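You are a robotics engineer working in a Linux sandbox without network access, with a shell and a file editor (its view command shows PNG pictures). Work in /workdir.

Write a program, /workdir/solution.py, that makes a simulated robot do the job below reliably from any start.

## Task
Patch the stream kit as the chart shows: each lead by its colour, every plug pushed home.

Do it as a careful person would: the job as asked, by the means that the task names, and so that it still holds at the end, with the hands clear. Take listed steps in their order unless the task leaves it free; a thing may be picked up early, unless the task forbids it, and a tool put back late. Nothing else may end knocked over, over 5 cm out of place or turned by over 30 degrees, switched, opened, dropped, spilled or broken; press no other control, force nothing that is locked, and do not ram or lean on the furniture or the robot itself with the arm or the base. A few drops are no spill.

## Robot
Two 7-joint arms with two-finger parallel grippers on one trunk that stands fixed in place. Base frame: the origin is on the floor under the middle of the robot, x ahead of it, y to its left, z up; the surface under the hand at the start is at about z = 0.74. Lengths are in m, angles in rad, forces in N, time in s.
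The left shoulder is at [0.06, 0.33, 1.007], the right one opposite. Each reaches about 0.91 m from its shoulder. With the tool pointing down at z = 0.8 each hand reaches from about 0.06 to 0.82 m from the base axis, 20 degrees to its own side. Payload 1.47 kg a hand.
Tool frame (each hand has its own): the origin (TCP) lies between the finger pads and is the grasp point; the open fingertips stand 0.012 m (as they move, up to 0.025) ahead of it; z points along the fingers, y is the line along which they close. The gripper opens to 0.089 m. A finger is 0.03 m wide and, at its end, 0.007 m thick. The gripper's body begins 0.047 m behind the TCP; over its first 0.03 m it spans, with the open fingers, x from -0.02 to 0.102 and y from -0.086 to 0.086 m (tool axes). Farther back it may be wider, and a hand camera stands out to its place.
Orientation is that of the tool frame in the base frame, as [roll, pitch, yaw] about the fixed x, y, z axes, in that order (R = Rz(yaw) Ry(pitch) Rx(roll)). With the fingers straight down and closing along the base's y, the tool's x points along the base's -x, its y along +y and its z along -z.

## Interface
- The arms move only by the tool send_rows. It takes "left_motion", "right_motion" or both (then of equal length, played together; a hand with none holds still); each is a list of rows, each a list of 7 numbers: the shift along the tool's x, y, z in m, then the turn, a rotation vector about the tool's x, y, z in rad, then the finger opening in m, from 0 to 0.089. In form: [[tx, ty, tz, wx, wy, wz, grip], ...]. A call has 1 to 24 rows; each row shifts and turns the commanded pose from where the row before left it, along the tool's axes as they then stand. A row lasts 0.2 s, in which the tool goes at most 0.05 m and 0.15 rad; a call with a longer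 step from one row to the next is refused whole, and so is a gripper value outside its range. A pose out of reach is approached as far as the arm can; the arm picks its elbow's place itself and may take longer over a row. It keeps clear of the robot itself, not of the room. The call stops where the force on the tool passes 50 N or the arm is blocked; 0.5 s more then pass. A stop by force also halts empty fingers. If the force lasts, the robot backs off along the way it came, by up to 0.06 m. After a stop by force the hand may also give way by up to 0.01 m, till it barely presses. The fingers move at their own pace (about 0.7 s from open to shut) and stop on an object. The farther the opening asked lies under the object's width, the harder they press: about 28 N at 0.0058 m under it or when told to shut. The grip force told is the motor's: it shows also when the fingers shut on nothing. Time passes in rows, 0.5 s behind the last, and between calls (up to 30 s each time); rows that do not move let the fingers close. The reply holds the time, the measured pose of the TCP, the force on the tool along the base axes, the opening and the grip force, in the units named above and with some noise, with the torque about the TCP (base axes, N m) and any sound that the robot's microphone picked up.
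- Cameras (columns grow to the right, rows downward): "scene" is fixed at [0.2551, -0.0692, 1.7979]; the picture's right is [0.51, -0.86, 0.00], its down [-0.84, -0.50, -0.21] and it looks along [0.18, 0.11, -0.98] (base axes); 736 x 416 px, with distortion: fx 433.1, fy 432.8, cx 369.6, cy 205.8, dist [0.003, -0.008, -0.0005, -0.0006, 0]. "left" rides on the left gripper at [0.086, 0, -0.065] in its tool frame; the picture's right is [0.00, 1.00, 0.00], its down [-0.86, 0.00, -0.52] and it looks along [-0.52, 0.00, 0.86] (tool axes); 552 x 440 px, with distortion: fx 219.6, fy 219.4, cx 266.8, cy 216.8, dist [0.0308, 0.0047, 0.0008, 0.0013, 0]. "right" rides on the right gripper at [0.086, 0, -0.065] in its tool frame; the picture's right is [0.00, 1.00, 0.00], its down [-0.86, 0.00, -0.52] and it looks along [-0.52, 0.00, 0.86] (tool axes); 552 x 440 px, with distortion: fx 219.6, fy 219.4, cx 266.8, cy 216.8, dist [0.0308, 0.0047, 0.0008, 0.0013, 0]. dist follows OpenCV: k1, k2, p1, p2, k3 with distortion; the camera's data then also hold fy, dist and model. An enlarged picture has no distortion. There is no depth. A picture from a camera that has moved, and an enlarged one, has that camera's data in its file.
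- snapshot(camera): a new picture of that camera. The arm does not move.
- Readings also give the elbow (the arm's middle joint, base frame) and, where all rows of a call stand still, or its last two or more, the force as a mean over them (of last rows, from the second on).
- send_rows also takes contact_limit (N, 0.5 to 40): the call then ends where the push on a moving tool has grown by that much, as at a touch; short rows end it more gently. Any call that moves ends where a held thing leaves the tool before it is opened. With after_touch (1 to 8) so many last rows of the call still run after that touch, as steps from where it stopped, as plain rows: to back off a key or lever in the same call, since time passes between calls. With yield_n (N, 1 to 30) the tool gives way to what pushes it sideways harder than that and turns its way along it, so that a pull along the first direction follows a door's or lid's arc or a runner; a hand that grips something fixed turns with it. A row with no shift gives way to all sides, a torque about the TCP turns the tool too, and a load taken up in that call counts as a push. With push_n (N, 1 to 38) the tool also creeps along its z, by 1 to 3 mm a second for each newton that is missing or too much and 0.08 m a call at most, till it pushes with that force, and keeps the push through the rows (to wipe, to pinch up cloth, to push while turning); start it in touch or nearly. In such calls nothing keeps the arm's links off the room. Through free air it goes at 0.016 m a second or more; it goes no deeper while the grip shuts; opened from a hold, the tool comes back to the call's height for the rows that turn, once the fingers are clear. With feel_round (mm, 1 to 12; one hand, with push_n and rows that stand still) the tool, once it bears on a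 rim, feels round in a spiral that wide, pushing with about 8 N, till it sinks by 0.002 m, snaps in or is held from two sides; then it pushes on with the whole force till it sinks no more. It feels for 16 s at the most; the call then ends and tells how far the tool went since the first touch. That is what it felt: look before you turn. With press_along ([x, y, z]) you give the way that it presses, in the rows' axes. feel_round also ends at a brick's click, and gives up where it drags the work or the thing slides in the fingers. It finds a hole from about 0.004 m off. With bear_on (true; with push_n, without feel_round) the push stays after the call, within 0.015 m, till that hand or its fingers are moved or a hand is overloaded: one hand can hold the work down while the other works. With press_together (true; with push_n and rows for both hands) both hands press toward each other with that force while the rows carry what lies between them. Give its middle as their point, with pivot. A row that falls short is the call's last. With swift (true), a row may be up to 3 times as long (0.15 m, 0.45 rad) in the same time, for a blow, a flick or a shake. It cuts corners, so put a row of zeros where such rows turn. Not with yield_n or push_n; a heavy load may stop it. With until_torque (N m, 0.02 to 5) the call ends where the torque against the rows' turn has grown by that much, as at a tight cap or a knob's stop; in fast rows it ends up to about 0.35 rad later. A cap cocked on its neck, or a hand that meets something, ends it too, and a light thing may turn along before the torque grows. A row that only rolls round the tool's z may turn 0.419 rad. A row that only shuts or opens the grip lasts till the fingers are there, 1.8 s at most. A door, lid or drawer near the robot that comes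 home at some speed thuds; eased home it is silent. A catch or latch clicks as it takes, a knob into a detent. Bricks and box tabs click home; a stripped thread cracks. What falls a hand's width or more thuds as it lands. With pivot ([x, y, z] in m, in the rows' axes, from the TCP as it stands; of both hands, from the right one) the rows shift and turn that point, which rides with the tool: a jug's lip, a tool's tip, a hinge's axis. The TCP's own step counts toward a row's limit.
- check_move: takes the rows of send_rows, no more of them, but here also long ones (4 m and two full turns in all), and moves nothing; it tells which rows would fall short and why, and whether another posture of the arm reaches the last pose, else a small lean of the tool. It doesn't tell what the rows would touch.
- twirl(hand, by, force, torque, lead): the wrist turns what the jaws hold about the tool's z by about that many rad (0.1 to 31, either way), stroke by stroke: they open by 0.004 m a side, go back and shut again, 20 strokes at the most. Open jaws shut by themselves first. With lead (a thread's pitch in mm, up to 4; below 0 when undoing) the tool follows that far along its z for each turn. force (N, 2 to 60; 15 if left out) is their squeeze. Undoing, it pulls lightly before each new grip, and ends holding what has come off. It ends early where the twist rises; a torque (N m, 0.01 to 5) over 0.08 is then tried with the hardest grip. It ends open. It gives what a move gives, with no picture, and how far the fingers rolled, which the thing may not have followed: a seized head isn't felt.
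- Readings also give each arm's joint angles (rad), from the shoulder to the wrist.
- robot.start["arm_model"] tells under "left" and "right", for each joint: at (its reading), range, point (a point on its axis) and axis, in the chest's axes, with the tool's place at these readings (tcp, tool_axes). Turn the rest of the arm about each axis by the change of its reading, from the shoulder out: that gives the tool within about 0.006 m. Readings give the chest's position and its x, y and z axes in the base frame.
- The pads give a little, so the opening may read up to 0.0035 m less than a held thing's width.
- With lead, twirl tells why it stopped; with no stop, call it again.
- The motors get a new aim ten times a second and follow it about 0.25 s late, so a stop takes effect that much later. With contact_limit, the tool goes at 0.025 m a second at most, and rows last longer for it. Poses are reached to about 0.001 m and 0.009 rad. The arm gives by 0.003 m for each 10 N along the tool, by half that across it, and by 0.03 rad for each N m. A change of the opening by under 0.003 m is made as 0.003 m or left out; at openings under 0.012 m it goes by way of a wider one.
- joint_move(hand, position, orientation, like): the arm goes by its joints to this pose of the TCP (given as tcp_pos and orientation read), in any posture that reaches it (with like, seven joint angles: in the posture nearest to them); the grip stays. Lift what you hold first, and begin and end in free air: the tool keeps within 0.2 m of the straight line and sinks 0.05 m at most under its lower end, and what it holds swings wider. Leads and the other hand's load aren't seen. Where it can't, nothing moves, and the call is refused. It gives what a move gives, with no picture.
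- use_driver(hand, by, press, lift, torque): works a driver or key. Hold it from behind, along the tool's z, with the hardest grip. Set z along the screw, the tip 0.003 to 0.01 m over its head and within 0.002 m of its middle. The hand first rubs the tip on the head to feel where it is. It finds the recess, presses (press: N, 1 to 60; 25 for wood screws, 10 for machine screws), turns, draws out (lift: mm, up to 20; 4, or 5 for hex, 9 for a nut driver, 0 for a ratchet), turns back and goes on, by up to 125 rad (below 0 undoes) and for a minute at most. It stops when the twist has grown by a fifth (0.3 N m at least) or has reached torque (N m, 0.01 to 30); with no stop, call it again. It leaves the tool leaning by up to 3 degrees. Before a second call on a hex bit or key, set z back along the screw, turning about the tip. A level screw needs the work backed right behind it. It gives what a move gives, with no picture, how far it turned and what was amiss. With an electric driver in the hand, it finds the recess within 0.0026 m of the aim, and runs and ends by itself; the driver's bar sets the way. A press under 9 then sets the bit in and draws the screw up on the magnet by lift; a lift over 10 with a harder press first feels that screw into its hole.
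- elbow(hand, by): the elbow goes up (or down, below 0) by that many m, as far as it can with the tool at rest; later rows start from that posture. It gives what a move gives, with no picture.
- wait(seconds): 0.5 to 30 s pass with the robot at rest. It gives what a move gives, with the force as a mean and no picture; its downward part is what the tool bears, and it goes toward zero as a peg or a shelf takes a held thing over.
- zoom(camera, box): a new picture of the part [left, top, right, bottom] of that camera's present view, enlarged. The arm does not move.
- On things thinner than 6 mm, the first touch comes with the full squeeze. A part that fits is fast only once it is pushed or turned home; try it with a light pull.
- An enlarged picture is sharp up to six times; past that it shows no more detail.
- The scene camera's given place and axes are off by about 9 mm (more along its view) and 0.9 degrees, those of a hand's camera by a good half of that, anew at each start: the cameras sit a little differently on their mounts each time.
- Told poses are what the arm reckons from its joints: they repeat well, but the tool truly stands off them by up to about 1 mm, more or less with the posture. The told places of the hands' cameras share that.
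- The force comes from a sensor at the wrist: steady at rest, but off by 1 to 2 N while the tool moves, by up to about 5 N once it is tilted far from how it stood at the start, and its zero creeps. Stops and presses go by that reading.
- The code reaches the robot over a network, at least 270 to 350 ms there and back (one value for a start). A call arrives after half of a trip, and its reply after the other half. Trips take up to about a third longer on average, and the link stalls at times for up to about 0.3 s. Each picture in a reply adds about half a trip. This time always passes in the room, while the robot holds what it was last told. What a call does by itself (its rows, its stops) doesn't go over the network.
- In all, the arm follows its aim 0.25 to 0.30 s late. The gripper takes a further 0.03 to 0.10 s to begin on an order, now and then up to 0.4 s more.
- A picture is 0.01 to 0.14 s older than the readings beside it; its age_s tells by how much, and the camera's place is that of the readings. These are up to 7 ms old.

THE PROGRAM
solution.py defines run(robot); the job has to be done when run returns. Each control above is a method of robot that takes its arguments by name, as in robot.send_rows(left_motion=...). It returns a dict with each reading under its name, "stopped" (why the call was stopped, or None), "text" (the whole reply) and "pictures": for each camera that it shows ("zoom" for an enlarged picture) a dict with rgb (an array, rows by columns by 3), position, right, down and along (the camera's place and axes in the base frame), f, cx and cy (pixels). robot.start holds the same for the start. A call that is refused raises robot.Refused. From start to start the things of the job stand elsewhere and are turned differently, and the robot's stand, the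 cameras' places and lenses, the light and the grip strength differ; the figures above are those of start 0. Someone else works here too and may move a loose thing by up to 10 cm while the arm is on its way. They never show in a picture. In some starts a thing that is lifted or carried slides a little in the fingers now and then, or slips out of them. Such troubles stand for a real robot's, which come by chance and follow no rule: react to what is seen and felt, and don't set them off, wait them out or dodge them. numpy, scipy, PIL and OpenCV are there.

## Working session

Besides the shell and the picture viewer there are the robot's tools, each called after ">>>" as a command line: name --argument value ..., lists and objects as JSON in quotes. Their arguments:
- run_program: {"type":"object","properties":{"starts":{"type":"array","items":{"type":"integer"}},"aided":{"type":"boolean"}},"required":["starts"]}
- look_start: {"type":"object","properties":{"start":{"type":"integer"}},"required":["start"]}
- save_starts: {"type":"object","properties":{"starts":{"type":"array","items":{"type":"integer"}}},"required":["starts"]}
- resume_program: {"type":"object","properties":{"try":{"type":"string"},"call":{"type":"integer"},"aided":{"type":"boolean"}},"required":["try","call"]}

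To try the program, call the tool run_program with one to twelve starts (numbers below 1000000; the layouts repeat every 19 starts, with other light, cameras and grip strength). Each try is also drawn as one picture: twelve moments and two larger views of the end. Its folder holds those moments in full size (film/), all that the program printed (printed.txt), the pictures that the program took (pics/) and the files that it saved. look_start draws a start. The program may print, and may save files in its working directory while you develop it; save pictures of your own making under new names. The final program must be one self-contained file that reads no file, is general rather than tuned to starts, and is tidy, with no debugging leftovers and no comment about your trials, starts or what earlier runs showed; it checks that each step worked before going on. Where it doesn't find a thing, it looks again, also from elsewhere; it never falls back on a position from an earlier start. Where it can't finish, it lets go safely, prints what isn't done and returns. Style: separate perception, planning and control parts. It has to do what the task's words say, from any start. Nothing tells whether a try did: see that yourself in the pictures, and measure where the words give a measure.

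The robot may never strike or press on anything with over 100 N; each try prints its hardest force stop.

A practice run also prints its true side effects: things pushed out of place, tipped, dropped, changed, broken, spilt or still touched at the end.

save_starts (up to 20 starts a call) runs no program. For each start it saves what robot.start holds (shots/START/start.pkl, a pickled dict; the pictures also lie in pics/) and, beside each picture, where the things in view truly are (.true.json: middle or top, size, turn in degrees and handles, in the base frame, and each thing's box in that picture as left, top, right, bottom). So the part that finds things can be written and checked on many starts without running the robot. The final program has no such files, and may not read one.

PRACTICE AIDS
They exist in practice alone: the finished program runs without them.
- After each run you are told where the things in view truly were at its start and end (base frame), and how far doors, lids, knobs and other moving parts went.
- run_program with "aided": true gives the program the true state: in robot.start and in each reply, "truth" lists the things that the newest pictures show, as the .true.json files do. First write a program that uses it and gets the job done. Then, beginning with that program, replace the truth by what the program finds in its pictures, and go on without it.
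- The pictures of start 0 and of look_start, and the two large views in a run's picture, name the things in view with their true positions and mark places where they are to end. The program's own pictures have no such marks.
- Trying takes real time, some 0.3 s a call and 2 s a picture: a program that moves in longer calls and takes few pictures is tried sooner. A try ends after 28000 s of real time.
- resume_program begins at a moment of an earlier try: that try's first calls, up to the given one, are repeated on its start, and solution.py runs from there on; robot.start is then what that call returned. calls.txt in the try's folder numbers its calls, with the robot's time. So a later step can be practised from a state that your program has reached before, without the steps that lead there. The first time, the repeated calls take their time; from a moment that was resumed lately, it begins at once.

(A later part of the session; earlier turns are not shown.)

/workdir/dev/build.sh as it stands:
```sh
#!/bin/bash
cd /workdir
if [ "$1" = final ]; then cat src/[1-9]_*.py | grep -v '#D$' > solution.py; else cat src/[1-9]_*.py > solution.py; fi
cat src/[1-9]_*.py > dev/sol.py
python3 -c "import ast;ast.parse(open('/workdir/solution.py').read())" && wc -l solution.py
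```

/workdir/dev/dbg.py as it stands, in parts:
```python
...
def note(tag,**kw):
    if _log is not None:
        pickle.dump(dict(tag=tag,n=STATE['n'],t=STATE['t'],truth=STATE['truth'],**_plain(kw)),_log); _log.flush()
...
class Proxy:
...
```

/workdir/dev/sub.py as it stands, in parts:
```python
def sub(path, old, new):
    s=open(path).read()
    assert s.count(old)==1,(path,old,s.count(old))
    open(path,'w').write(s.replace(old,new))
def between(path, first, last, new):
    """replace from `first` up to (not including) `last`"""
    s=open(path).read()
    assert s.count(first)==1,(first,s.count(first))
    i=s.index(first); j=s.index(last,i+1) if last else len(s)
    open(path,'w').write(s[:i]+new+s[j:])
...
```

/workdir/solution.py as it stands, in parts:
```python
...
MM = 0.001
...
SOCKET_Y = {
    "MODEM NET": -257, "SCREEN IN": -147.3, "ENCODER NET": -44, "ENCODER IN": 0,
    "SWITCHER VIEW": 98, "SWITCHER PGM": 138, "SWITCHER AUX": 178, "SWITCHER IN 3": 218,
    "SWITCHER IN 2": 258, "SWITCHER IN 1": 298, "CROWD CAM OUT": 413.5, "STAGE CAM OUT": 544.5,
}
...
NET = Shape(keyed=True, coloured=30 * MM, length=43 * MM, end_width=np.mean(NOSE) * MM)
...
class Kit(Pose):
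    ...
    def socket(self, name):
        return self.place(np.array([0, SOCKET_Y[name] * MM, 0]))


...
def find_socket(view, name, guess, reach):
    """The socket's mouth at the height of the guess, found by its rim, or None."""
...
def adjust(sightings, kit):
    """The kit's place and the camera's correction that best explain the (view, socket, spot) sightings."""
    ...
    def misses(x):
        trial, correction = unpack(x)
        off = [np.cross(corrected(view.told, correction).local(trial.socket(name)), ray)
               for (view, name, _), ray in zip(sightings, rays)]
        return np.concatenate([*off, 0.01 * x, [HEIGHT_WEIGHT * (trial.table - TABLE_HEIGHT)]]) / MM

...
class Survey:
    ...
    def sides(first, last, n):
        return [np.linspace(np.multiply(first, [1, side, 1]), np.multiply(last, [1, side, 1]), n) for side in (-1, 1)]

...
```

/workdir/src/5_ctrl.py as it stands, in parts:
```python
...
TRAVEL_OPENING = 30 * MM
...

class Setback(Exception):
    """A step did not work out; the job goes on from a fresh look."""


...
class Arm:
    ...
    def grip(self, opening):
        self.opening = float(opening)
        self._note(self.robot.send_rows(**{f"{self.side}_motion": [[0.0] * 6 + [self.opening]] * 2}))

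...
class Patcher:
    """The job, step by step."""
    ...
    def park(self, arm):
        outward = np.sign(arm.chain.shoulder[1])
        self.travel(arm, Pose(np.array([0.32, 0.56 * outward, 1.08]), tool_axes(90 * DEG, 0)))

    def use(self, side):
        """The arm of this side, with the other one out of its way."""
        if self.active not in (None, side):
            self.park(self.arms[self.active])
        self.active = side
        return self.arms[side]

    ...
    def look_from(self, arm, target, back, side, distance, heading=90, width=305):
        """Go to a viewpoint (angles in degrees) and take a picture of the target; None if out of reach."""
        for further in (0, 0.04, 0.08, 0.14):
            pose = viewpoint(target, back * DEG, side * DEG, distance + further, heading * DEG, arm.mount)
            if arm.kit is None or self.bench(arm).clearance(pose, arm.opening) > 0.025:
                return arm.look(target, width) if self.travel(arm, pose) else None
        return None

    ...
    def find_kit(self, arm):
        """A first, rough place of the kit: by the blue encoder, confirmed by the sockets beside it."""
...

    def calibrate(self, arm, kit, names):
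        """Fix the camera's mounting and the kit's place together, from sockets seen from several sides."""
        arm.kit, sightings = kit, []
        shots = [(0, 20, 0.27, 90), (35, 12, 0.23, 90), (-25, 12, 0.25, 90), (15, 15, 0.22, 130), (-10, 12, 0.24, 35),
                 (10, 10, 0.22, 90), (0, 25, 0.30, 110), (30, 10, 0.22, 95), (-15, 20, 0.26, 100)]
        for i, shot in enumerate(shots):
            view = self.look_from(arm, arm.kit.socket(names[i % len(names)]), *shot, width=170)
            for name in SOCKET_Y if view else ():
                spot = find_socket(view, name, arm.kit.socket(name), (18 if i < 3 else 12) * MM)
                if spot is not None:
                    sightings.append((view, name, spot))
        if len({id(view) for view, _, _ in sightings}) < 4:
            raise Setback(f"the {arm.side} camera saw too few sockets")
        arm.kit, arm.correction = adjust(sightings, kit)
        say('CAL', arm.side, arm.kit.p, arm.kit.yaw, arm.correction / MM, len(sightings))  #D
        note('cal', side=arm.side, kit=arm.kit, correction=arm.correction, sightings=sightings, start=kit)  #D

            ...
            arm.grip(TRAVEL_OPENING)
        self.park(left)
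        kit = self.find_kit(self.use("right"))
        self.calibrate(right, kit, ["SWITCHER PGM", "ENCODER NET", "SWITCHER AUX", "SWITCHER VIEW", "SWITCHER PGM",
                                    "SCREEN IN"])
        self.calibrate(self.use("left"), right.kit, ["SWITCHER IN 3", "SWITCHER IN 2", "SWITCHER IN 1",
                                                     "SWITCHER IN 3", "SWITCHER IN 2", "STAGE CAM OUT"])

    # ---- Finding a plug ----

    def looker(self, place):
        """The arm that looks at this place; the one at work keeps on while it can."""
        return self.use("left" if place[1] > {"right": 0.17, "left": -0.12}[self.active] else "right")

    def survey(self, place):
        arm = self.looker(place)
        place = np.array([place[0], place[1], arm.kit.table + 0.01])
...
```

```bash
cd /workdir; sed -n 341,670p src/5_ctrl.py
```

```text
                raise Setback("a finger landed on something")
            grasp = replace(grasp, shut=grasp.shut.shifted((arm.pose.p[2] + 0.7 * MM - grasp.shut.p[2]) * UP))
        arm.move(grasp.shut, opening=0)
        if abs(arm.width - grasp.width) > 2 * MM:
            arm.grip(0)
        if not -3.5 * MM < arm.width - grasp.width < (7 if grasp.plug.shape.keyed else 3.5) * MM:
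            raise Setback("the fingers did not close on the plug")
        return replace(grasp, shut=arm.pose)

    def take(self, arm, grasp):
        """Close the fingers as planned; gives the grasp as it was made."""
        self.tried.append(grasp.spot)
        try:
            return self.descend(arm, grasp)
        except Setback:
            self.let_go(arm, grasp.opening)
            raise

    def let_go(self, arm, opening):
        arm.grip(opening)
        self.rise(arm)

    def lay(self, arm, grasp, place):
        """Lay what the hand holds down at the place or, if it is held up on the way, where it came from."""
        *way, down = laying_way(arm.pose, grasp, place, self.bench(arm))
        if not arm.draw(*way, limit=6):
            say('   lay stopped')  #D
            place, down = grasp.plug, grasp.shut
            arm.draw(down.shifted((arm.pose.p[2] - down.p[2]) * UP), limit=6)
        arm.draw(down, limit=4)
        note('laid', view=arm.look(place.middle, 300, above_fingers=False), grasp=grasp, place=place)  #D
        self.let_go(arm, arm.width + 13 * MM)
        self.last_seen[place.colour] = [place.middle]
        return place

    def put_aside(self, arm, grasp):
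        """Lay a plug that did not go in down again, in front of where the hand is now."""
        arm.grip(0)
        if not arm.holds_plug:
            self.let_go(arm, TRAVEL_OPENING)
            return grasp.plug
        x, y, _ = arm.kit.local(arm.pose.p)
        places = [lying_at(grasp.plug.colour, arm.kit, -0.12, y + dy, 90 * DEG) for dy in (0, 0.06, -0.06) if x > -0.05]
        handy = (place for place in places if arm.reaches(*laying_way(arm.pose, grasp, place, self.bench(arm))))
        return self.lay(arm, grasp, next(handy, grasp.plug))

    # ---- Plugging in ----

    def shot(self, arm, held):
        """A picture of the plug in the fingers, with the hand's pose."""
        arm.check_hold()
        view = arm.look(arm.pose.place(held.at(22 * MM)), 175, above_fingers=False)
        note('held', stage='', view=view, held=held, hand=arm.pose, kit=arm.kit)  #D
        return view, arm.pose

    def see_held(self, shots, guess):
        """The plug as it lies in the fingers now, and whether a keyed nose is wide."""
        held, wide = measure_held(shots, guess)
        say('   held', round(held.score, 2), wide, 'dtip', ((held.tip - guess.tip) / MM).round(1), 'dang', round(np.degrees(np.arcsin(held.axis[0]) - np.arcsin(guess.axis[0])), 1))  #D
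        if held.score < 0.35 or held.axis @ guess.axis < np.cos(22 * DEG):
            raise Setback("the plug lies askew in the fingers")
        return held, wide

    def nose_wide(self, name):
        """As last seen; else as is usual, for a lead's loose end rolls over when the other one goes in."""
        return self.noses.get(name, any(other in self.filled for other in PATCH_CHART[self.colour_for[name]]))

    def carry(self, arm, held, name):
        """Bring the held plug, turned upright, to just before its socket; gives the hand's heading there."""
        options = []
        for cost, heading, way in routes(arm.pose, held, name, self.bench(arm), self.nose_wide(name)):
            room = arm.chain.follow(along(way, 0.1, 0.45), arm.joints[None])
            options.append((cost + min(strain(room)[0], 3), heading, way))
        for cost, heading, way in sorted(options, key=lambda option: option[0]):
            if arm.reaches(*way[1:]):
                say('   carry', round(heading / DEG), round(cost, 2))  #D
                if not arm.move(*way[1:-1], limit=9):
                    raise Setback("the plug was held up on its way")
                return heading
        raise Setback("the arm cannot bring the plug to its socket like this")

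    def sight(self, arm, guess, heading, name):
        """Bring the plug over its socket; gives the plug in the fingers and the socket, as seen on the way."""
        socket = arm.kit.socket(name)
        shots, views = [self.shot(arm, guess)], [arm.look(socket, 100, above_fingers=False)]
        arm.draw(*(upright(guess, heading, socket + height * UP) for height in (22 * MM, 12 * MM)), limit=7)
        shots.append(self.shot(arm, guess))
        held, _ = self.see_held(shots, guess)
        socket = pinpoint(views + [shots[-1][0]], name, socket)
        say('   socket off', (socket - arm.kit.socket(name)) / MM)  #D
        return held, socket

    def touch(self, arm, held, heading, spot, rest):
        """Set the tip down lightly at this spot on the devices' top; gives how far below the spot it gets."""
        def depth():
            return spot[2] - arm.pose.place(held.tip)[2]

        arm.draw(upright(held, heading, spot + 5 * MM * UP), limit=6)
        arm.move(upright(held, heading, spot - 7 * MM * UP), limit=4, step=3 * MM)
        if depth() < 6 * MM:
            arm.press(5, rest)
        say('   tip', ((arm.pose.place(held.tip) - spot) / MM).round(1), (arm.force - rest).round(1))  #D
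        arm.check_hold()
        if depth() < -8 * MM or np.linalg.norm((arm.pose.place(held.tip) - spot)[:2]) > 5 * MM:
            raise Setback("something is in the way at the socket")
        return depth()

    def enter(self, arm, held, heading, socket, rest):
        """Feel for the socket's mouth with the tip; gives the plug in the fingers as it went in, or None.

        A keyed nose sinks only a little, so the top is touched first. That also tells how far from the
        camera the tip is. A plug that misses has most likely swung in the fingers.
        """
        if held.shape.keyed:
            sunk = self.touch(arm, held, heading, socket - 15 * MM * arm.kit.R[:, 0], rest)
            ray = unit(held.tip - arm.mount.p)
            if abs(sunk) < 3.5 * MM:
                held = replace(held, rear=held.rear - sunk * ray / (ray @ held.axis))
            arm.shift(6 * MM * UP)
        for swing, aside in PROBES:
            trial = held.pivoted(np.array([0, swing, 0]), PINCH)
            spot = socket + aside * level(heading + 90 * DEG)
            if self.touch(arm, trial, heading, spot, rest) > (2.2 if held.shape.keyed else 5) * MM:
                say('   entered', round(swing / DEG), aside)  #D
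                return trial
            arm.shift(6 * MM * UP)
        return None

    def press_home(self, arm, name, rest, most, lowest):
        """Push ever harder, and at last rock the plug, until it snaps in; seat it, and take the load off again.

        A hand that gets below the lowest height has slid along the plug.
        """
        def rocking(angle):
            pivot = arm.pose.local(arm.kit.socket(name) - 5 * MM * UP)
            return {"turns": rocking_turns(angle), "pivot": pivot.tolist()}

        def pushes():
            for force in range(13, most + 1, 5):
                for _ in range(8):
                    before = arm.pose.p[2]
                    yield force, {}
                    if before - arm.pose.p[2] < 1.2 * MM:
                        break
                if force >= 28:
                    yield force - 5, rocking(2 * DEG)
            yield most, rocking(4 * DEG)

        arm.snapped = False
        for force, options in pushes():
            going = arm.press(force, rest, **options)
            say('   push', force, len(options), arm.force - rest, round((arm.pose.p[2] - lowest) / MM, 1), arm.snapped)  #D
            if not going or arm.snapped or arm.pose.p[2] < lowest:
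                break
        if arm.snapped:
            self.snapped.add(name)
            arm.press(max(force, 20), rest)
            say('   push after', arm.force - rest, round((arm.pose.p[2] - lowest) / MM, 1))  #D
        for _ in range(2):
            arm.press(2, rest)

    def push_in(self, arm, held, heading, socket, name, rest):
        """Push the entered plug home. False if that failed and the plug has been lifted again."""
        home = upright(held, heading, socket - home_depth(held.shape) * UP).p[2]
        self.press_home(arm, name, rest, 33, home - 4 * MM)
        note('athome', socket=socket, name=name, snapped=arm.snapped)  #D
        if arm.snapped or -2 * MM < arm.pose.p[2] - home < 6 * MM:
            return True
        return not arm.draw(upright(held, heading, socket + 12 * MM * UP), limit=8)

    def plug_in(self, arm, grasp, name):
        """Bring the grasped plug to the socket and push it in."""
        arm.draw(*self.bench(arm).way_up(arm.pose, grasp.width, 0.06), limit=8)
        if arm.width > 2 * GRIP_RADIUS + 1.5 * MM:
            raise Setback("the plug lies askew in the fingers, or something is caught with it")
        guess = grasp.held
        held, self.noses[name] = self.see_held([self.shot(arm, guess)], guess)
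        if np.linalg.norm(held.tip - guess.tip) > 5 * MM:
            guess = held.centred()
        heading = self.carry(arm, guess, name)
        for _ in range(2):
            held, socket = self.sight(arm, guess, heading, name)
            rest = arm.force
            held = self.enter(arm, held, heading, socket, rest)
            if held is not None and self.push_in(arm, held, heading, socket, name, rest):
                return
            arm.draw(upright(guess, heading, socket + arm.kit.R @ BEFORE_SOCKET), limit=7)
        raise Setback("the plug did not go into the socket")

    def withdraw(self, arm, name):
        """Leave the plug in the socket, and see how it stands."""
        arm.grip(RELEASE_OPENING)
        arm.move(backed_off(arm.pose), limit=8)
        self.judge(arm, name, arm.look(arm.kit.socket(name) + 20 * MM * UP, 140, above_fingers=False))
        arm.shift(0.05 * UP + 0.02 * level(azimuth_of(arm.pose.R[:, 0])), limit=6)
        self.rise(arm)

    def judge(self, arm, name, view):
        """Note what the picture shows of this socket's plug."""
        socket = arm.kit.socket(name)
        plug = standing_plug(view, socket, self.colour_for[name])
        note('judge', view=view, kit=arm.kit, name=name, plug=plug)  #D
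        self.filled.pop(name, None)
        self.home.discard(name)
        if plug is not None:
            self.filled[name] = plug
            say('   JUDGE', name, round(plug.score, 2), round((plug.at(GRIP_LENGTH)[2] - socket[2]) / MM, 1))  #D
            if plug.at(GRIP_LENGTH)[2] - socket[2] < (3.5 if name in self.snapped else 1.2) * MM:
                self.home.add(name)
            else:
                self.snapped.discard(name)

    def carry_out(self, arm, plan, name):
        """Take the plug and put it into the socket, or lay it down; gives it where it then lies, if it does."""
        grasp = self.take(arm, plan.grasp)
        if plan.place is not None:
            self.used_places[name].append(plan.place)
            return self.lay(arm, grasp, plan.place)
        try:
            self.plug_in(arm, grasp, name)
        except Setback as setback:
            print(f"{name}: {setback}")
            say('SETBACK', setback)  #D
            at_socket = np.linalg.norm(arm.pose.p - arm.kit.socket(name)) < 0.12
            laid = self.put_aside(arm, grasp)
            if at_socket:
                self.inspect(name)
            return laid
        self.withdraw(arm, name)
        return None

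    def serve(self, name):
        """Find a plug of the right colour and carry out the best plan for it that an arm accepts."""
        colour = self.colour_for[name]
        chains = {side: arm.chain for side, arm in self.arms.items()}
        for survey, plugs in islice(self.search(colour), 2):
            if name in self.filled:
                return
            first = first_end(plugs, self.first_ends.get(colour))
            postures = {side: arm.joints for side, arm in self.arms.items()}
            planner = Planner(survey, Bench(survey.kit, self.filled), name, chains, postures, self.used_places[name])
            for plan in planner.plans(plugs, first, self.nose_wide(name), self.tried)[:8]:
                say('PLAN', plan.side, 'lay' if plan.place else 'plug', 'first' if first is plan.plug else 'only' if first is None else 'OUTER', plan.plug.middle, 'width', plan.grasp.width, 'slack', plan.grasp.slack, 'open', round(plan.grasp.opening, 3), 'angle', round(np.degrees(np.arcsin(plan.grasp.held.axis[0]))), 'cost', round(plan.grasp.cost, 2), round(plan.cost, 2), plan.posture.round(2), plan.place and plan.place.middle)  #D
                arm, entry = self.use(plan.side), plan.grasp.entry
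                if self.travel(arm, entry.shifted(APPROACH), plan.posture) and arm.reaches(entry, *plan.way):
                    laid = self.carry_out(arm, plan, name)
                    if first is not None:
                        self.first_ends[colour] = (laid if laid and plan.plug is first else first).middle
                    return
        if name not in self.filled:
            raise Setback("no plug could be taken")

    def finish(self, name):
        """Push a plug that stands in its socket home, with the fingertips on its rear shoulder."""
        plug = self.filled[name]
        bench = Bench(self.arms[self.active].kit, set(self.filled) - {name})
        for side in sorted(self.arms, key=lambda side: abs(self.arms[side].chain.shoulder[1] - plug.rear[1])):
            for pose in cap_poses(plug, bench):
                arm, beside = self.use(side), pose.shifted(-10 * MM * UP)
                if self.travel(arm, backed_off(beside).shifted(0.1 * UP)) and arm.reaches(backed_off(beside), beside):
                    arm.move(backed_off(beside), opening=CAP_OPENING, limit=8)
                    arm.move(beside, pose.shifted(3 * MM * UP), limit=8)
                    arm.grip(9.5 * MM)
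                    self.press_home(arm, name, arm.force, 38, pose.p[2] - 0.04)
                    return self.withdraw(arm, name)
        raise Setback("the plug could not be reached")

    def inspect(self, name):
        """Look at a socket from the front, and from other sides where that shows no plug that is home."""
        socket = self.arms[self.active].kit.socket(name)
        arm = self.looker(socket)
        for back, side in ((0, 38), (30, 25), (-28, 28)):
            view = self.look_from(arm, socket + 15 * MM * UP, back, side, 0.29, width=120)
            if view is not None:
                self.judge(arm, name, view)
            if name in self.home:
                return

    def complete(self, name):
        """Work at one socket till its plug is home; give up for now when the same thing goes wrong thrice."""
        setbacks = []
        for _ in range(8):
            if name in self.home or any(setbacks.count(reason) > 2 for reason in setbacks):
                return
            say('=====', name)  #D
            try:
                self.finish(name) if name in self.filled else self.serve(name)
            except Setback as setback:
                setbacks.append(str(setback))
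                print(f"{name}: {setback}")
                say('SETBACK', setback)  #D

    def patch(self):
        self.prepare()
        for _ in range(3):
            for name in self.order:
                self.complete(name)
            for name in reversed(self.order):
                self.inspect(name)
            if len(self.home) == len(self.order):
                return

    def stand_back(self):
        """Leave the hand that was at work empty and clear of the kit, as far as that goes without force."""
        arm = self.arms[self.active or "right"]
        try:
            if arm.kit is not None:
                self.let_go(arm, max(TRAVEL_OPENING, arm.opening))
            self.park(arm)
        except Caught as trouble:
            print(f"The hand stays where it is: {trouble}.")


def run(robot):
    robot = Proxy(robot)  #D
    patcher = Patcher(robot)
    try:
        patcher.patch()
    except (Setback, Caught, robot.Refused) as trouble:
        print(f"Stopped: {trouble}.")
    patcher.stand_back()
    missing = [name for name in patcher.order if name not in patcher.home]
    print(f"Not done: no plug is home in {', '.join(missing)}." if missing else "All ten plugs are home.")
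```

```bash
cd /workdir; ls runs | tail -20; ls runs/026_start32/pics runs/027_start32/pics runs/028_start32/pics runs/029_start32/pics; cat dev/exp.sh; cat /tmp/x1.py /tmp/x2.py; cat dev/sub.py; cat dev/pic.py
```

```text
024_start17
024_start18
024_start2
024_start4
025_start19
025_start20
025_start21
025_start22
025_start23
025_start24
025_start25
025_start26
025_start27
025_start28
025_start32
025_start34
026_start32
027_start32
028_start32
029_start32
runs/026_start32/pics:
168_right.json
168_right.png
169_scene.json
169_scene.png
171_right.json
171_right.png
173_right.json
173_right.png

runs/027_start32/pics:
171_right.json
171_right.png
172_scene.json
172_scene.png
174_right.json
174_right.png
175_scene.json
175_scene.png
177_right.json
177_right.png
178_scene.json
178_scene.png
180_right.json
180_right.png
181_scene.json
181_scene.png
183_right.json
183_right.png
184_scene.json
184_scene.png
186_right.json
186_right.png
187_scene.json
187_scene.png

runs/028_start32/pics:
170_right.json
170_right.png
172_right.json
172_right.png
175_right.json
175_right.png
177_right.json
177_right.png
179_right.json
179_right.png
181_right.json
181_right.png

runs/029_start32/pics:
165_right.json
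165_right.png
168_right.json
168_right.png
170_right.json
170_right.png
172_right.json
172_right.png
#!/bin/bash
# usage: exp.sh body.py  -> solution.py = dev build + body (overrides run)
cd /workdir; dev/build.sh >/dev/null; cat "$1" >> solution.py

def arm_from(robot, side):
    readings = dict(robot.start)
    arm = Arm.__new__(Arm)
    arm.robot, arm.side, arm.readings = robot, side, readings
    arm.opening = readings[side+'_width']; arm.snapped=False
    return arm

def run(robot):
    robot = Proxy(robot)
    arm = arm_from(robot, 'right')
    def shot(tag):
        r = robot.snapshot(camera='right'); say(tag, arm.pose.p, arm.force)
    top = arm.pose
    arm.grip(0.089); shot('open')
    for a in (0.5,0.9,-0.5,-0.9):
        arm.move(Pose(top.p-0.05*UP, top.R @ turn([a,0,0])), limit=5); shot('roll')
    arm.move(top, limit=5); shot('up')

def arm_from(robot, side):
    readings = dict(robot.start)
    arm = Arm.__new__(Arm)
    arm.robot, arm.side, arm.readings = robot, side, readings
    arm.opening = readings[side+'_width']; arm.snapped=False
    return arm

def run(robot):
    robot = Proxy(robot)
    arm = arm_from(robot, 'right')
    def shot(tag):
        r = robot.snapshot(camera='right'); say(tag, arm.pose.p, arm.force)
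    shot('down')
    arm.grip(0.055); shot('open')
    arm.shift(0.05*UP, limit=5); shot('up')
    arm.shift(0.13*UP, limit=5); shot('up')
def sub(path, old, new):
    s=open(path).read()
    assert s.count(old)==1,(path,old,s.count(old))
    open(path,'w').write(s.replace(old,new))
def between(path, first, last, new):
    """replace from `first` up to (not including) `last`"""
    s=open(path).read()
    assert s.count(first)==1,(first,s.count(first))
    i=s.index(first); j=s.index(last,i+1) if last else len(s)
    open(path,'w').write(s[:i]+new+s[j:])
A,S,H,P,C=[f'/workdir/src/{n}.py' for n in ('1_head','2_see','3_hold','4_plan','5_ctrl')]
import sys,json,glob,os; sys.path.insert(0,'/workdir/dev')
import cv2,numpy as np
import sol,dbg
from sol import *
from mont import mont
def load(f,corr=np.zeros(6)):
    j=json.load(open(f[:-4]+'.json'))
    j['rgb']=cv2.imread(f)[:,:,::-1]
    v=View(j,corr); v.n=int(os.path.basename(f).split('_')[0]); v.path=f
    return v
def zooms(run): return sorted(glob.glob(f'/workdir/runs/{run}/pics/*_zoom.png'),key=lambda f:int(os.path.basename(f).split('_')[0]))
```

```bash
cd /workdir; cat dev/dbg.py; cat dev/rd.py; cat dev/show.py; cat dev/caldata.py
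```

```text
import pickle, numpy as np, cv2, time, io, dataclasses, traceback
np.set_printoptions(precision=4, suppress=True, linewidth=200)
STATE=dict(n=0,t=0.0,truth=None,pic=0)
_log=None; _txt=None
def _plain(x):
    c=type(x).__name__
    if c=='View':
        return dict(_='View',n=x.n,told=_plain(x.told),camera=_plain(x.camera),f=x.f,centre=x.centre)
    if c=='Survey':
        return dict(_='Survey',views=_plain(x.views),plugs=_plain(x.plugs),cords=x.cords)
    if c=='Arm': return x.side
    if dataclasses.is_dataclass(x) and not isinstance(x,type):
        return dict(_=c,**{f.name:_plain(getattr(x,f.name)) for f in dataclasses.fields(x)})
    if isinstance(x,(list,tuple)): return [_plain(i) for i in x]
    if isinstance(x,dict): return {k:_plain(v) for k,v in x.items()}
    return x
def note(tag,**kw):
    if _log is not None:
        pickle.dump(dict(tag=tag,n=STATE['n'],t=STATE['t'],truth=STATE['truth'],**_plain(kw)),_log); _log.flush()
QUIET=[True]
def say(*a):
    if _txt is not None:
        print(f"[{STATE['n']:3d} {STATE['t']:6.1f}]",*a,file=_txt); _txt.flush()
    elif not QUIET[0]: print(*a)
class Proxy:
    def __init__(s,robot):
        global _log,_txt
        s._r=robot; s.start=robot.start; s.Refused=robot.Refused
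        _log=open('notes.pkl','wb'); _txt=open('dbg.txt','w')
        note('start',start={k:v for k,v in robot.start.items() if k!='pictures'})
    def __getattr__(s,name):
        f=getattr(s._r,name)
        def call(**kw):
            STATE['n']+=1
            try: rep=f(**kw)
            except s._r.Refused as e:
                say('   refused',name,e); STATE['n']-=1; raise
            STATE['t']=rep.get('t',STATE['t'])
            if rep.get('pictures') : STATE['truth']=rep.get('truth')
            for p in rep.get('pictures',{}).values(): p['n']=STATE['n']
            if name in('send_rows','joint_move'): pickle.dump(dict(tag='call',n=STATE['n'],name=name,kw=kw,rep={k:v for k,v in rep.items() if k not in('pictures','truth','text')}),_log)
            if name in('send_rows','joint_move'):
                h=kw.get('hand') or ('left' if 'left_motion' in kw else 'right')
                extra=[l for l in rep['text'].split('\n') if not l.startswith(('left_','right_','chest','t:','left joints','right joints'))]
                say('         .',name[:5],h[0],rep[h+'_tcp_pos'],'F',rep[h+'_ft_force'],'w',rep[h+'_width'],'q',np.round(rep[h+'_joint angles'],2).tolist(),[e[:110] for e in extra] or '')
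            elif name=='check_move' and 'every row' not in rep['text']: say('         . check',rep['text'][:300])
            return rep
        return call
import pickle,sys,glob,cv2,numpy as np,os
sys.path.insert(0,'/workdir/dev')
import sol
from sol import *
from mont import mont
def rundir(r):
    r=str(r)
    if '.' in r:
        a,b=r.split('.'); return f'/workdir/runs/{int(a):03d}_start{b}'
    return glob.glob(f'/workdir/runs/{int(r):03d}_*')[0]
import functools
@functools.lru_cache(None)
def picmap(d):
    ns=[int(l.split()[0]) for l in open(d+'/calls.txt') if l.split()[-1]=='zoom']
    fs=sorted(glob.glob(d+'/pics/*_zoom.png'),key=lambda f:int(os.path.basename(f).split('_')[0]))
    assert len(ns)==len(fs),(len(ns),len(fs))
    return dict(zip(ns,fs))
def _obj(x,d):
    if isinstance(x,list): return [_obj(i,d) for i in x]
    if isinstance(x,dict):
        c=x.get('_'); f={k:_obj(v,d) for k,v in x.items() if k!='_'}
        if c=='View':
            v=View.__new__(View); v.__dict__.update(f); v._insides={}; v.path=picmap(d)[x['n']]; return v
        if c=='Survey':
            s=Survey.__new__(Survey); s.__dict__.update(f); return s
        if c and hasattr(sol,c):
            o=getattr(sol,c).__new__(getattr(sol,c)); o.__dict__.update(f); return o
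        return f
    return x
def _ga(self,name):
    if name=='rgb':
        self.rgb=np.ascontiguousarray(cv2.imread(self.path)[:,:,::-1]); return self.rgb
View.__getattr__=_ga
def notes(r,tag=None):
    d=rundir(r); out=[]
    with open(d+'/notes.pkl','rb') as f:
        while True:
            try: x=pickle.load(f)
            except EOFError: break
            if tag is None or x['tag'] in tag.split(): out.append(_obj(x,d))
    return out
def bgr(v,text='',gain=1):
    im=np.ascontiguousarray(v.rgb[:,:,::-1]).copy()
    if gain!=1: im=(255*(im/255.)**(1/gain)).astype(np.uint8)
    cv2.putText(im,f'{v.n} {text}',(5,18),0,0.6,(255,255,255),2); cv2.putText(im,f'{v.n} {text}',(5,18),0,0.6,(0,0,0),1)
    return im
def save(name,ims,cols=3,scale=1): cv2.imwrite(f'/workdir/v/{name}.png',mont(ims,cols,scale))
def draw_plug(im,v,p,col=(255,255,255)):
    a,b,c=v.project(np.array([p.rear,p.at(0.03),p.tip]))[0]
    cv2.line(im,tuple(a.astype(int)),tuple(c.astype(int)),col,1); cv2.circle(im,tuple(a.astype(int)),3,col,1); cv2.circle(im,tuple(b.astype(int)),2,(0,0,0),1)
import sys; sys.path.insert(0,'/workdir/dev')
from rd import *
r=sys.argv[1]; pm=picmap(rundir(r)); ims=[]
gain=float(os.environ.get('G',1.3))
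for n in sys.argv[2:]:
    n=int(n); k=max(i for i in pm if i<=n)
    im=cv2.imread(pm[k]); im=(255*(im/255.)**(1/gain)).astype(np.uint8)
    cv2.putText(im,f'{r} {k}',(5,18),0,0.6,(255,255,255),2); cv2.putText(im,f'{r} {k}',(5,18),0,0.6,(0,0,0),1)
    ims.append(im)
save(os.environ.get('O','a'),ims,int(os.environ.get('C',3)),float(os.environ.get('S',0.9)))
"""calibration pictures of all runs: list of (run, side, views), with the layout's true kit"""
import sys; sys.path.insert(0,'/workdir/dev')
from pic import *
import rd,pickle,functools
@functools.lru_cache(None)
def true_kit(start):
    lay=start%19
    for d in sorted(glob.glob(f'/workdir/runs/02[34]_start{lay}')):
        k=[x for x in rd.notes(d.split('/')[-1].replace('_start','.').lstrip('0'),'cal')][0]['kit']
        return Kit(np.array([round((k.p[0]-0.012)/0.05)*0.05+0.012, round((k.p[1]+0.0283)/0.05)*0.05-0.0283, 0.785]),np.eye(3))
def cal_views(run):
    vs=[load(f) for f in zooms(run)[:30]]
    vs=[v for v in vs if abs(v.f/ (219.6*552/170)-1)<0.07][:18]
    return {'right':vs[:9],'left':vs[9:18]}
if __name__=='__main__':
    for s in range(19): print(s,true_kit(s).p)
```

```bash
cd /workdir; cp -r src src_v5; cat > /tmp/e1.py <<'EOF'
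import sys; sys.path.insert(0,'/workdir/dev')
from sub import *
sub(S,'[*off, 0.01 * x, [HEIGHT','[*off, 0.03 * x, [HEIGHT')
between(C,'    def calibrate(self, arm, kit, names):','    # ---- Finding a plug ----','''    def calibrate(self, arm, kit):
        """Fix the camera's mounting and the kit's place together, from sockets seen from several sides.

        It begins with a socket that stands alone, and so cannot be taken for its neighbour.
        """
        arm.kit, sightings, aims = kit, [], CALIBRATION_AIMS[arm.side]
        for aim, shot in zip(aims, CALIBRATION_SHOTS):
            names, reach = (SOCKET_Y, 12 * MM) if sightings else (aims[:1], 35 * MM)
            view = self.look_from(arm, arm.kit.socket(aim if sightings else aims[0]), *shot, width=170)
            spots = [(name, find_socket(view, name, arm.kit.socket(name), reach)) for name in names if view]
            sightings += [(view, name, spot) for name, spot in spots if spot is not None]
            if sightings:
                arm.kit, arm.correction = adjust(sightings, kit)
        if len({id(view) for view, _, _ in sightings}) < 4:
            raise Setback(f"the {arm.side} camera saw too few sockets")
        say('CAL', arm.side, arm.kit.p, arm.kit.yaw, arm.correction / MM, len(sightings))  #D
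        note('cal', side=arm.side, kit=arm.kit, correction=arm.correction, sightings=sightings, start=kit)  #D

    def prepare(self):
        right, left = self.arms["right"], self.arms["left"]
        for arm in (left, right):
            arm.grip(TRAVEL_OPENING)
        self.park(left)
        self.calibrate(right, self.find_kit(self.use("right")))
        self.calibrate(self.use("left"), right.kit)

''')
sub(C,'''

class Setback(Exception):''','''CALIBRATION_SHOTS = [  # the camera's angles back and to the side, its distance, the hand's heading
    (0, 20, 0.27, 90), (35, 12, 0.23, 90), (-25, 12, 0.25, 90), (15, 15, 0.22, 130), (-10, 12, 0.24, 35),
    (10, 10, 0.22, 90), (0, 25, 0.30, 110), (30, 10, 0.22, 95), (-15, 20, 0.26, 100), (10, 15, 0.24, 90)]
CALIBRATION_AIMS = {
    "right": ["ENCODER IN", "SWITCHER PGM", "SWITCHER AUX", "SWITCHER VIEW", "SWITCHER PGM", "SCREEN IN",
              "SWITCHER PGM", "ENCODER NET", "SWITCHER AUX", "MODEM NET"],
    "left": ["CROWD CAM OUT", "SWITCHER IN 2", "SWITCHER IN 1", "SWITCHER IN 3", "SWITCHER IN 2", "STAGE CAM OUT",
             "SWITCHER IN 3", "SWITCHER IN 2", "SWITCHER IN 1", "SWITCHER AUX"]}


class Setback(Exception):''')
EOF
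python3 /tmp/e1.py; sed -n 1,24p src/5_ctrl.py
cat > /tmp/xc.py <<'EOF'

def run(robot):
    robot = Proxy(robot)
    p = Patcher(robot)
    try:
        p.prepare()
    except Setback as e:
        print('FAIL', e)
    for a in p.arms.values():
        print(a.side, a.kit.p, np.degrees(a.kit.yaw), a.correction/MM)
EOF
dev/exp.sh /tmp/xc.py; tail -20 solution.py
```

```text
# ======================================================================================
# Control
# ======================================================================================

PICTURE = np.array([552, 440])
FINGER_ROW = 243  # the fingers reach up to this row of a hand camera's picture
TRAVEL_OPENING = 30 * MM
CLEAR_HEIGHT = 0.95
PROBES = [(swing * DEG, aside * MM) for swing, aside in
          ((0, 0), (3, 0), (-3, 0), (6, 0), (-6, 0), (0, 1.6), (0, -1.6), (9, 0), (-9, 0))]
CALIBRATION_SHOTS = [  # the camera's angles back and to the side, its distance, the hand's heading
    (0, 20, 0.27, 90), (35, 12, 0.23, 90), (-25, 12, 0.25, 90), (15, 15, 0.22, 130), (-10, 12, 0.24, 35),
    (10, 10, 0.22, 90), (0, 25, 0.30, 110), (30, 10, 0.22, 95), (-15, 20, 0.26, 100), (10, 15, 0.24, 90)]
CALIBRATION_AIMS = {
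    "right": ["ENCODER IN", "SWITCHER PGM", "SWITCHER AUX", "SWITCHER VIEW", "SWITCHER PGM", "SCREEN IN",
              "SWITCHER PGM", "ENCODER NET", "SWITCHER AUX", "MODEM NET"],
    "left": ["CROWD CAM OUT", "SWITCHER IN 2", "SWITCHER IN 1", "SWITCHER IN 3", "SWITCHER IN 2", "STAGE CAM OUT",
             "SWITCHER IN 3", "SWITCHER IN 2", "SWITCHER IN 1", "SWITCHER AUX"]}


class Setback(Exception):
    """A step did not work out; the job goes on from a fresh look."""


def run(robot):
    robot = Proxy(robot)  #D
    patcher = Patcher(robot)
    try:
        patcher.patch()
    except (Setback, Caught, robot.Refused) as trouble:
        print(f"Stopped: {trouble}.")
    patcher.stand_back()
    missing = [name for name in patcher.order if name not in patcher.home]
    print(f"Not done: no plug is home in {', '.join(missing)}." if missing else "All ten plugs are home.")

def run(robot):
    robot = Proxy(robot)
    p = Patcher(robot)
    try:
        p.prepare()
    except Setback as e:
        print('FAIL', e)
    for a in p.arms.values():
        print(a.side, a.kit.p, np.degrees(a.kit.yaw), a.correction/MM)
```

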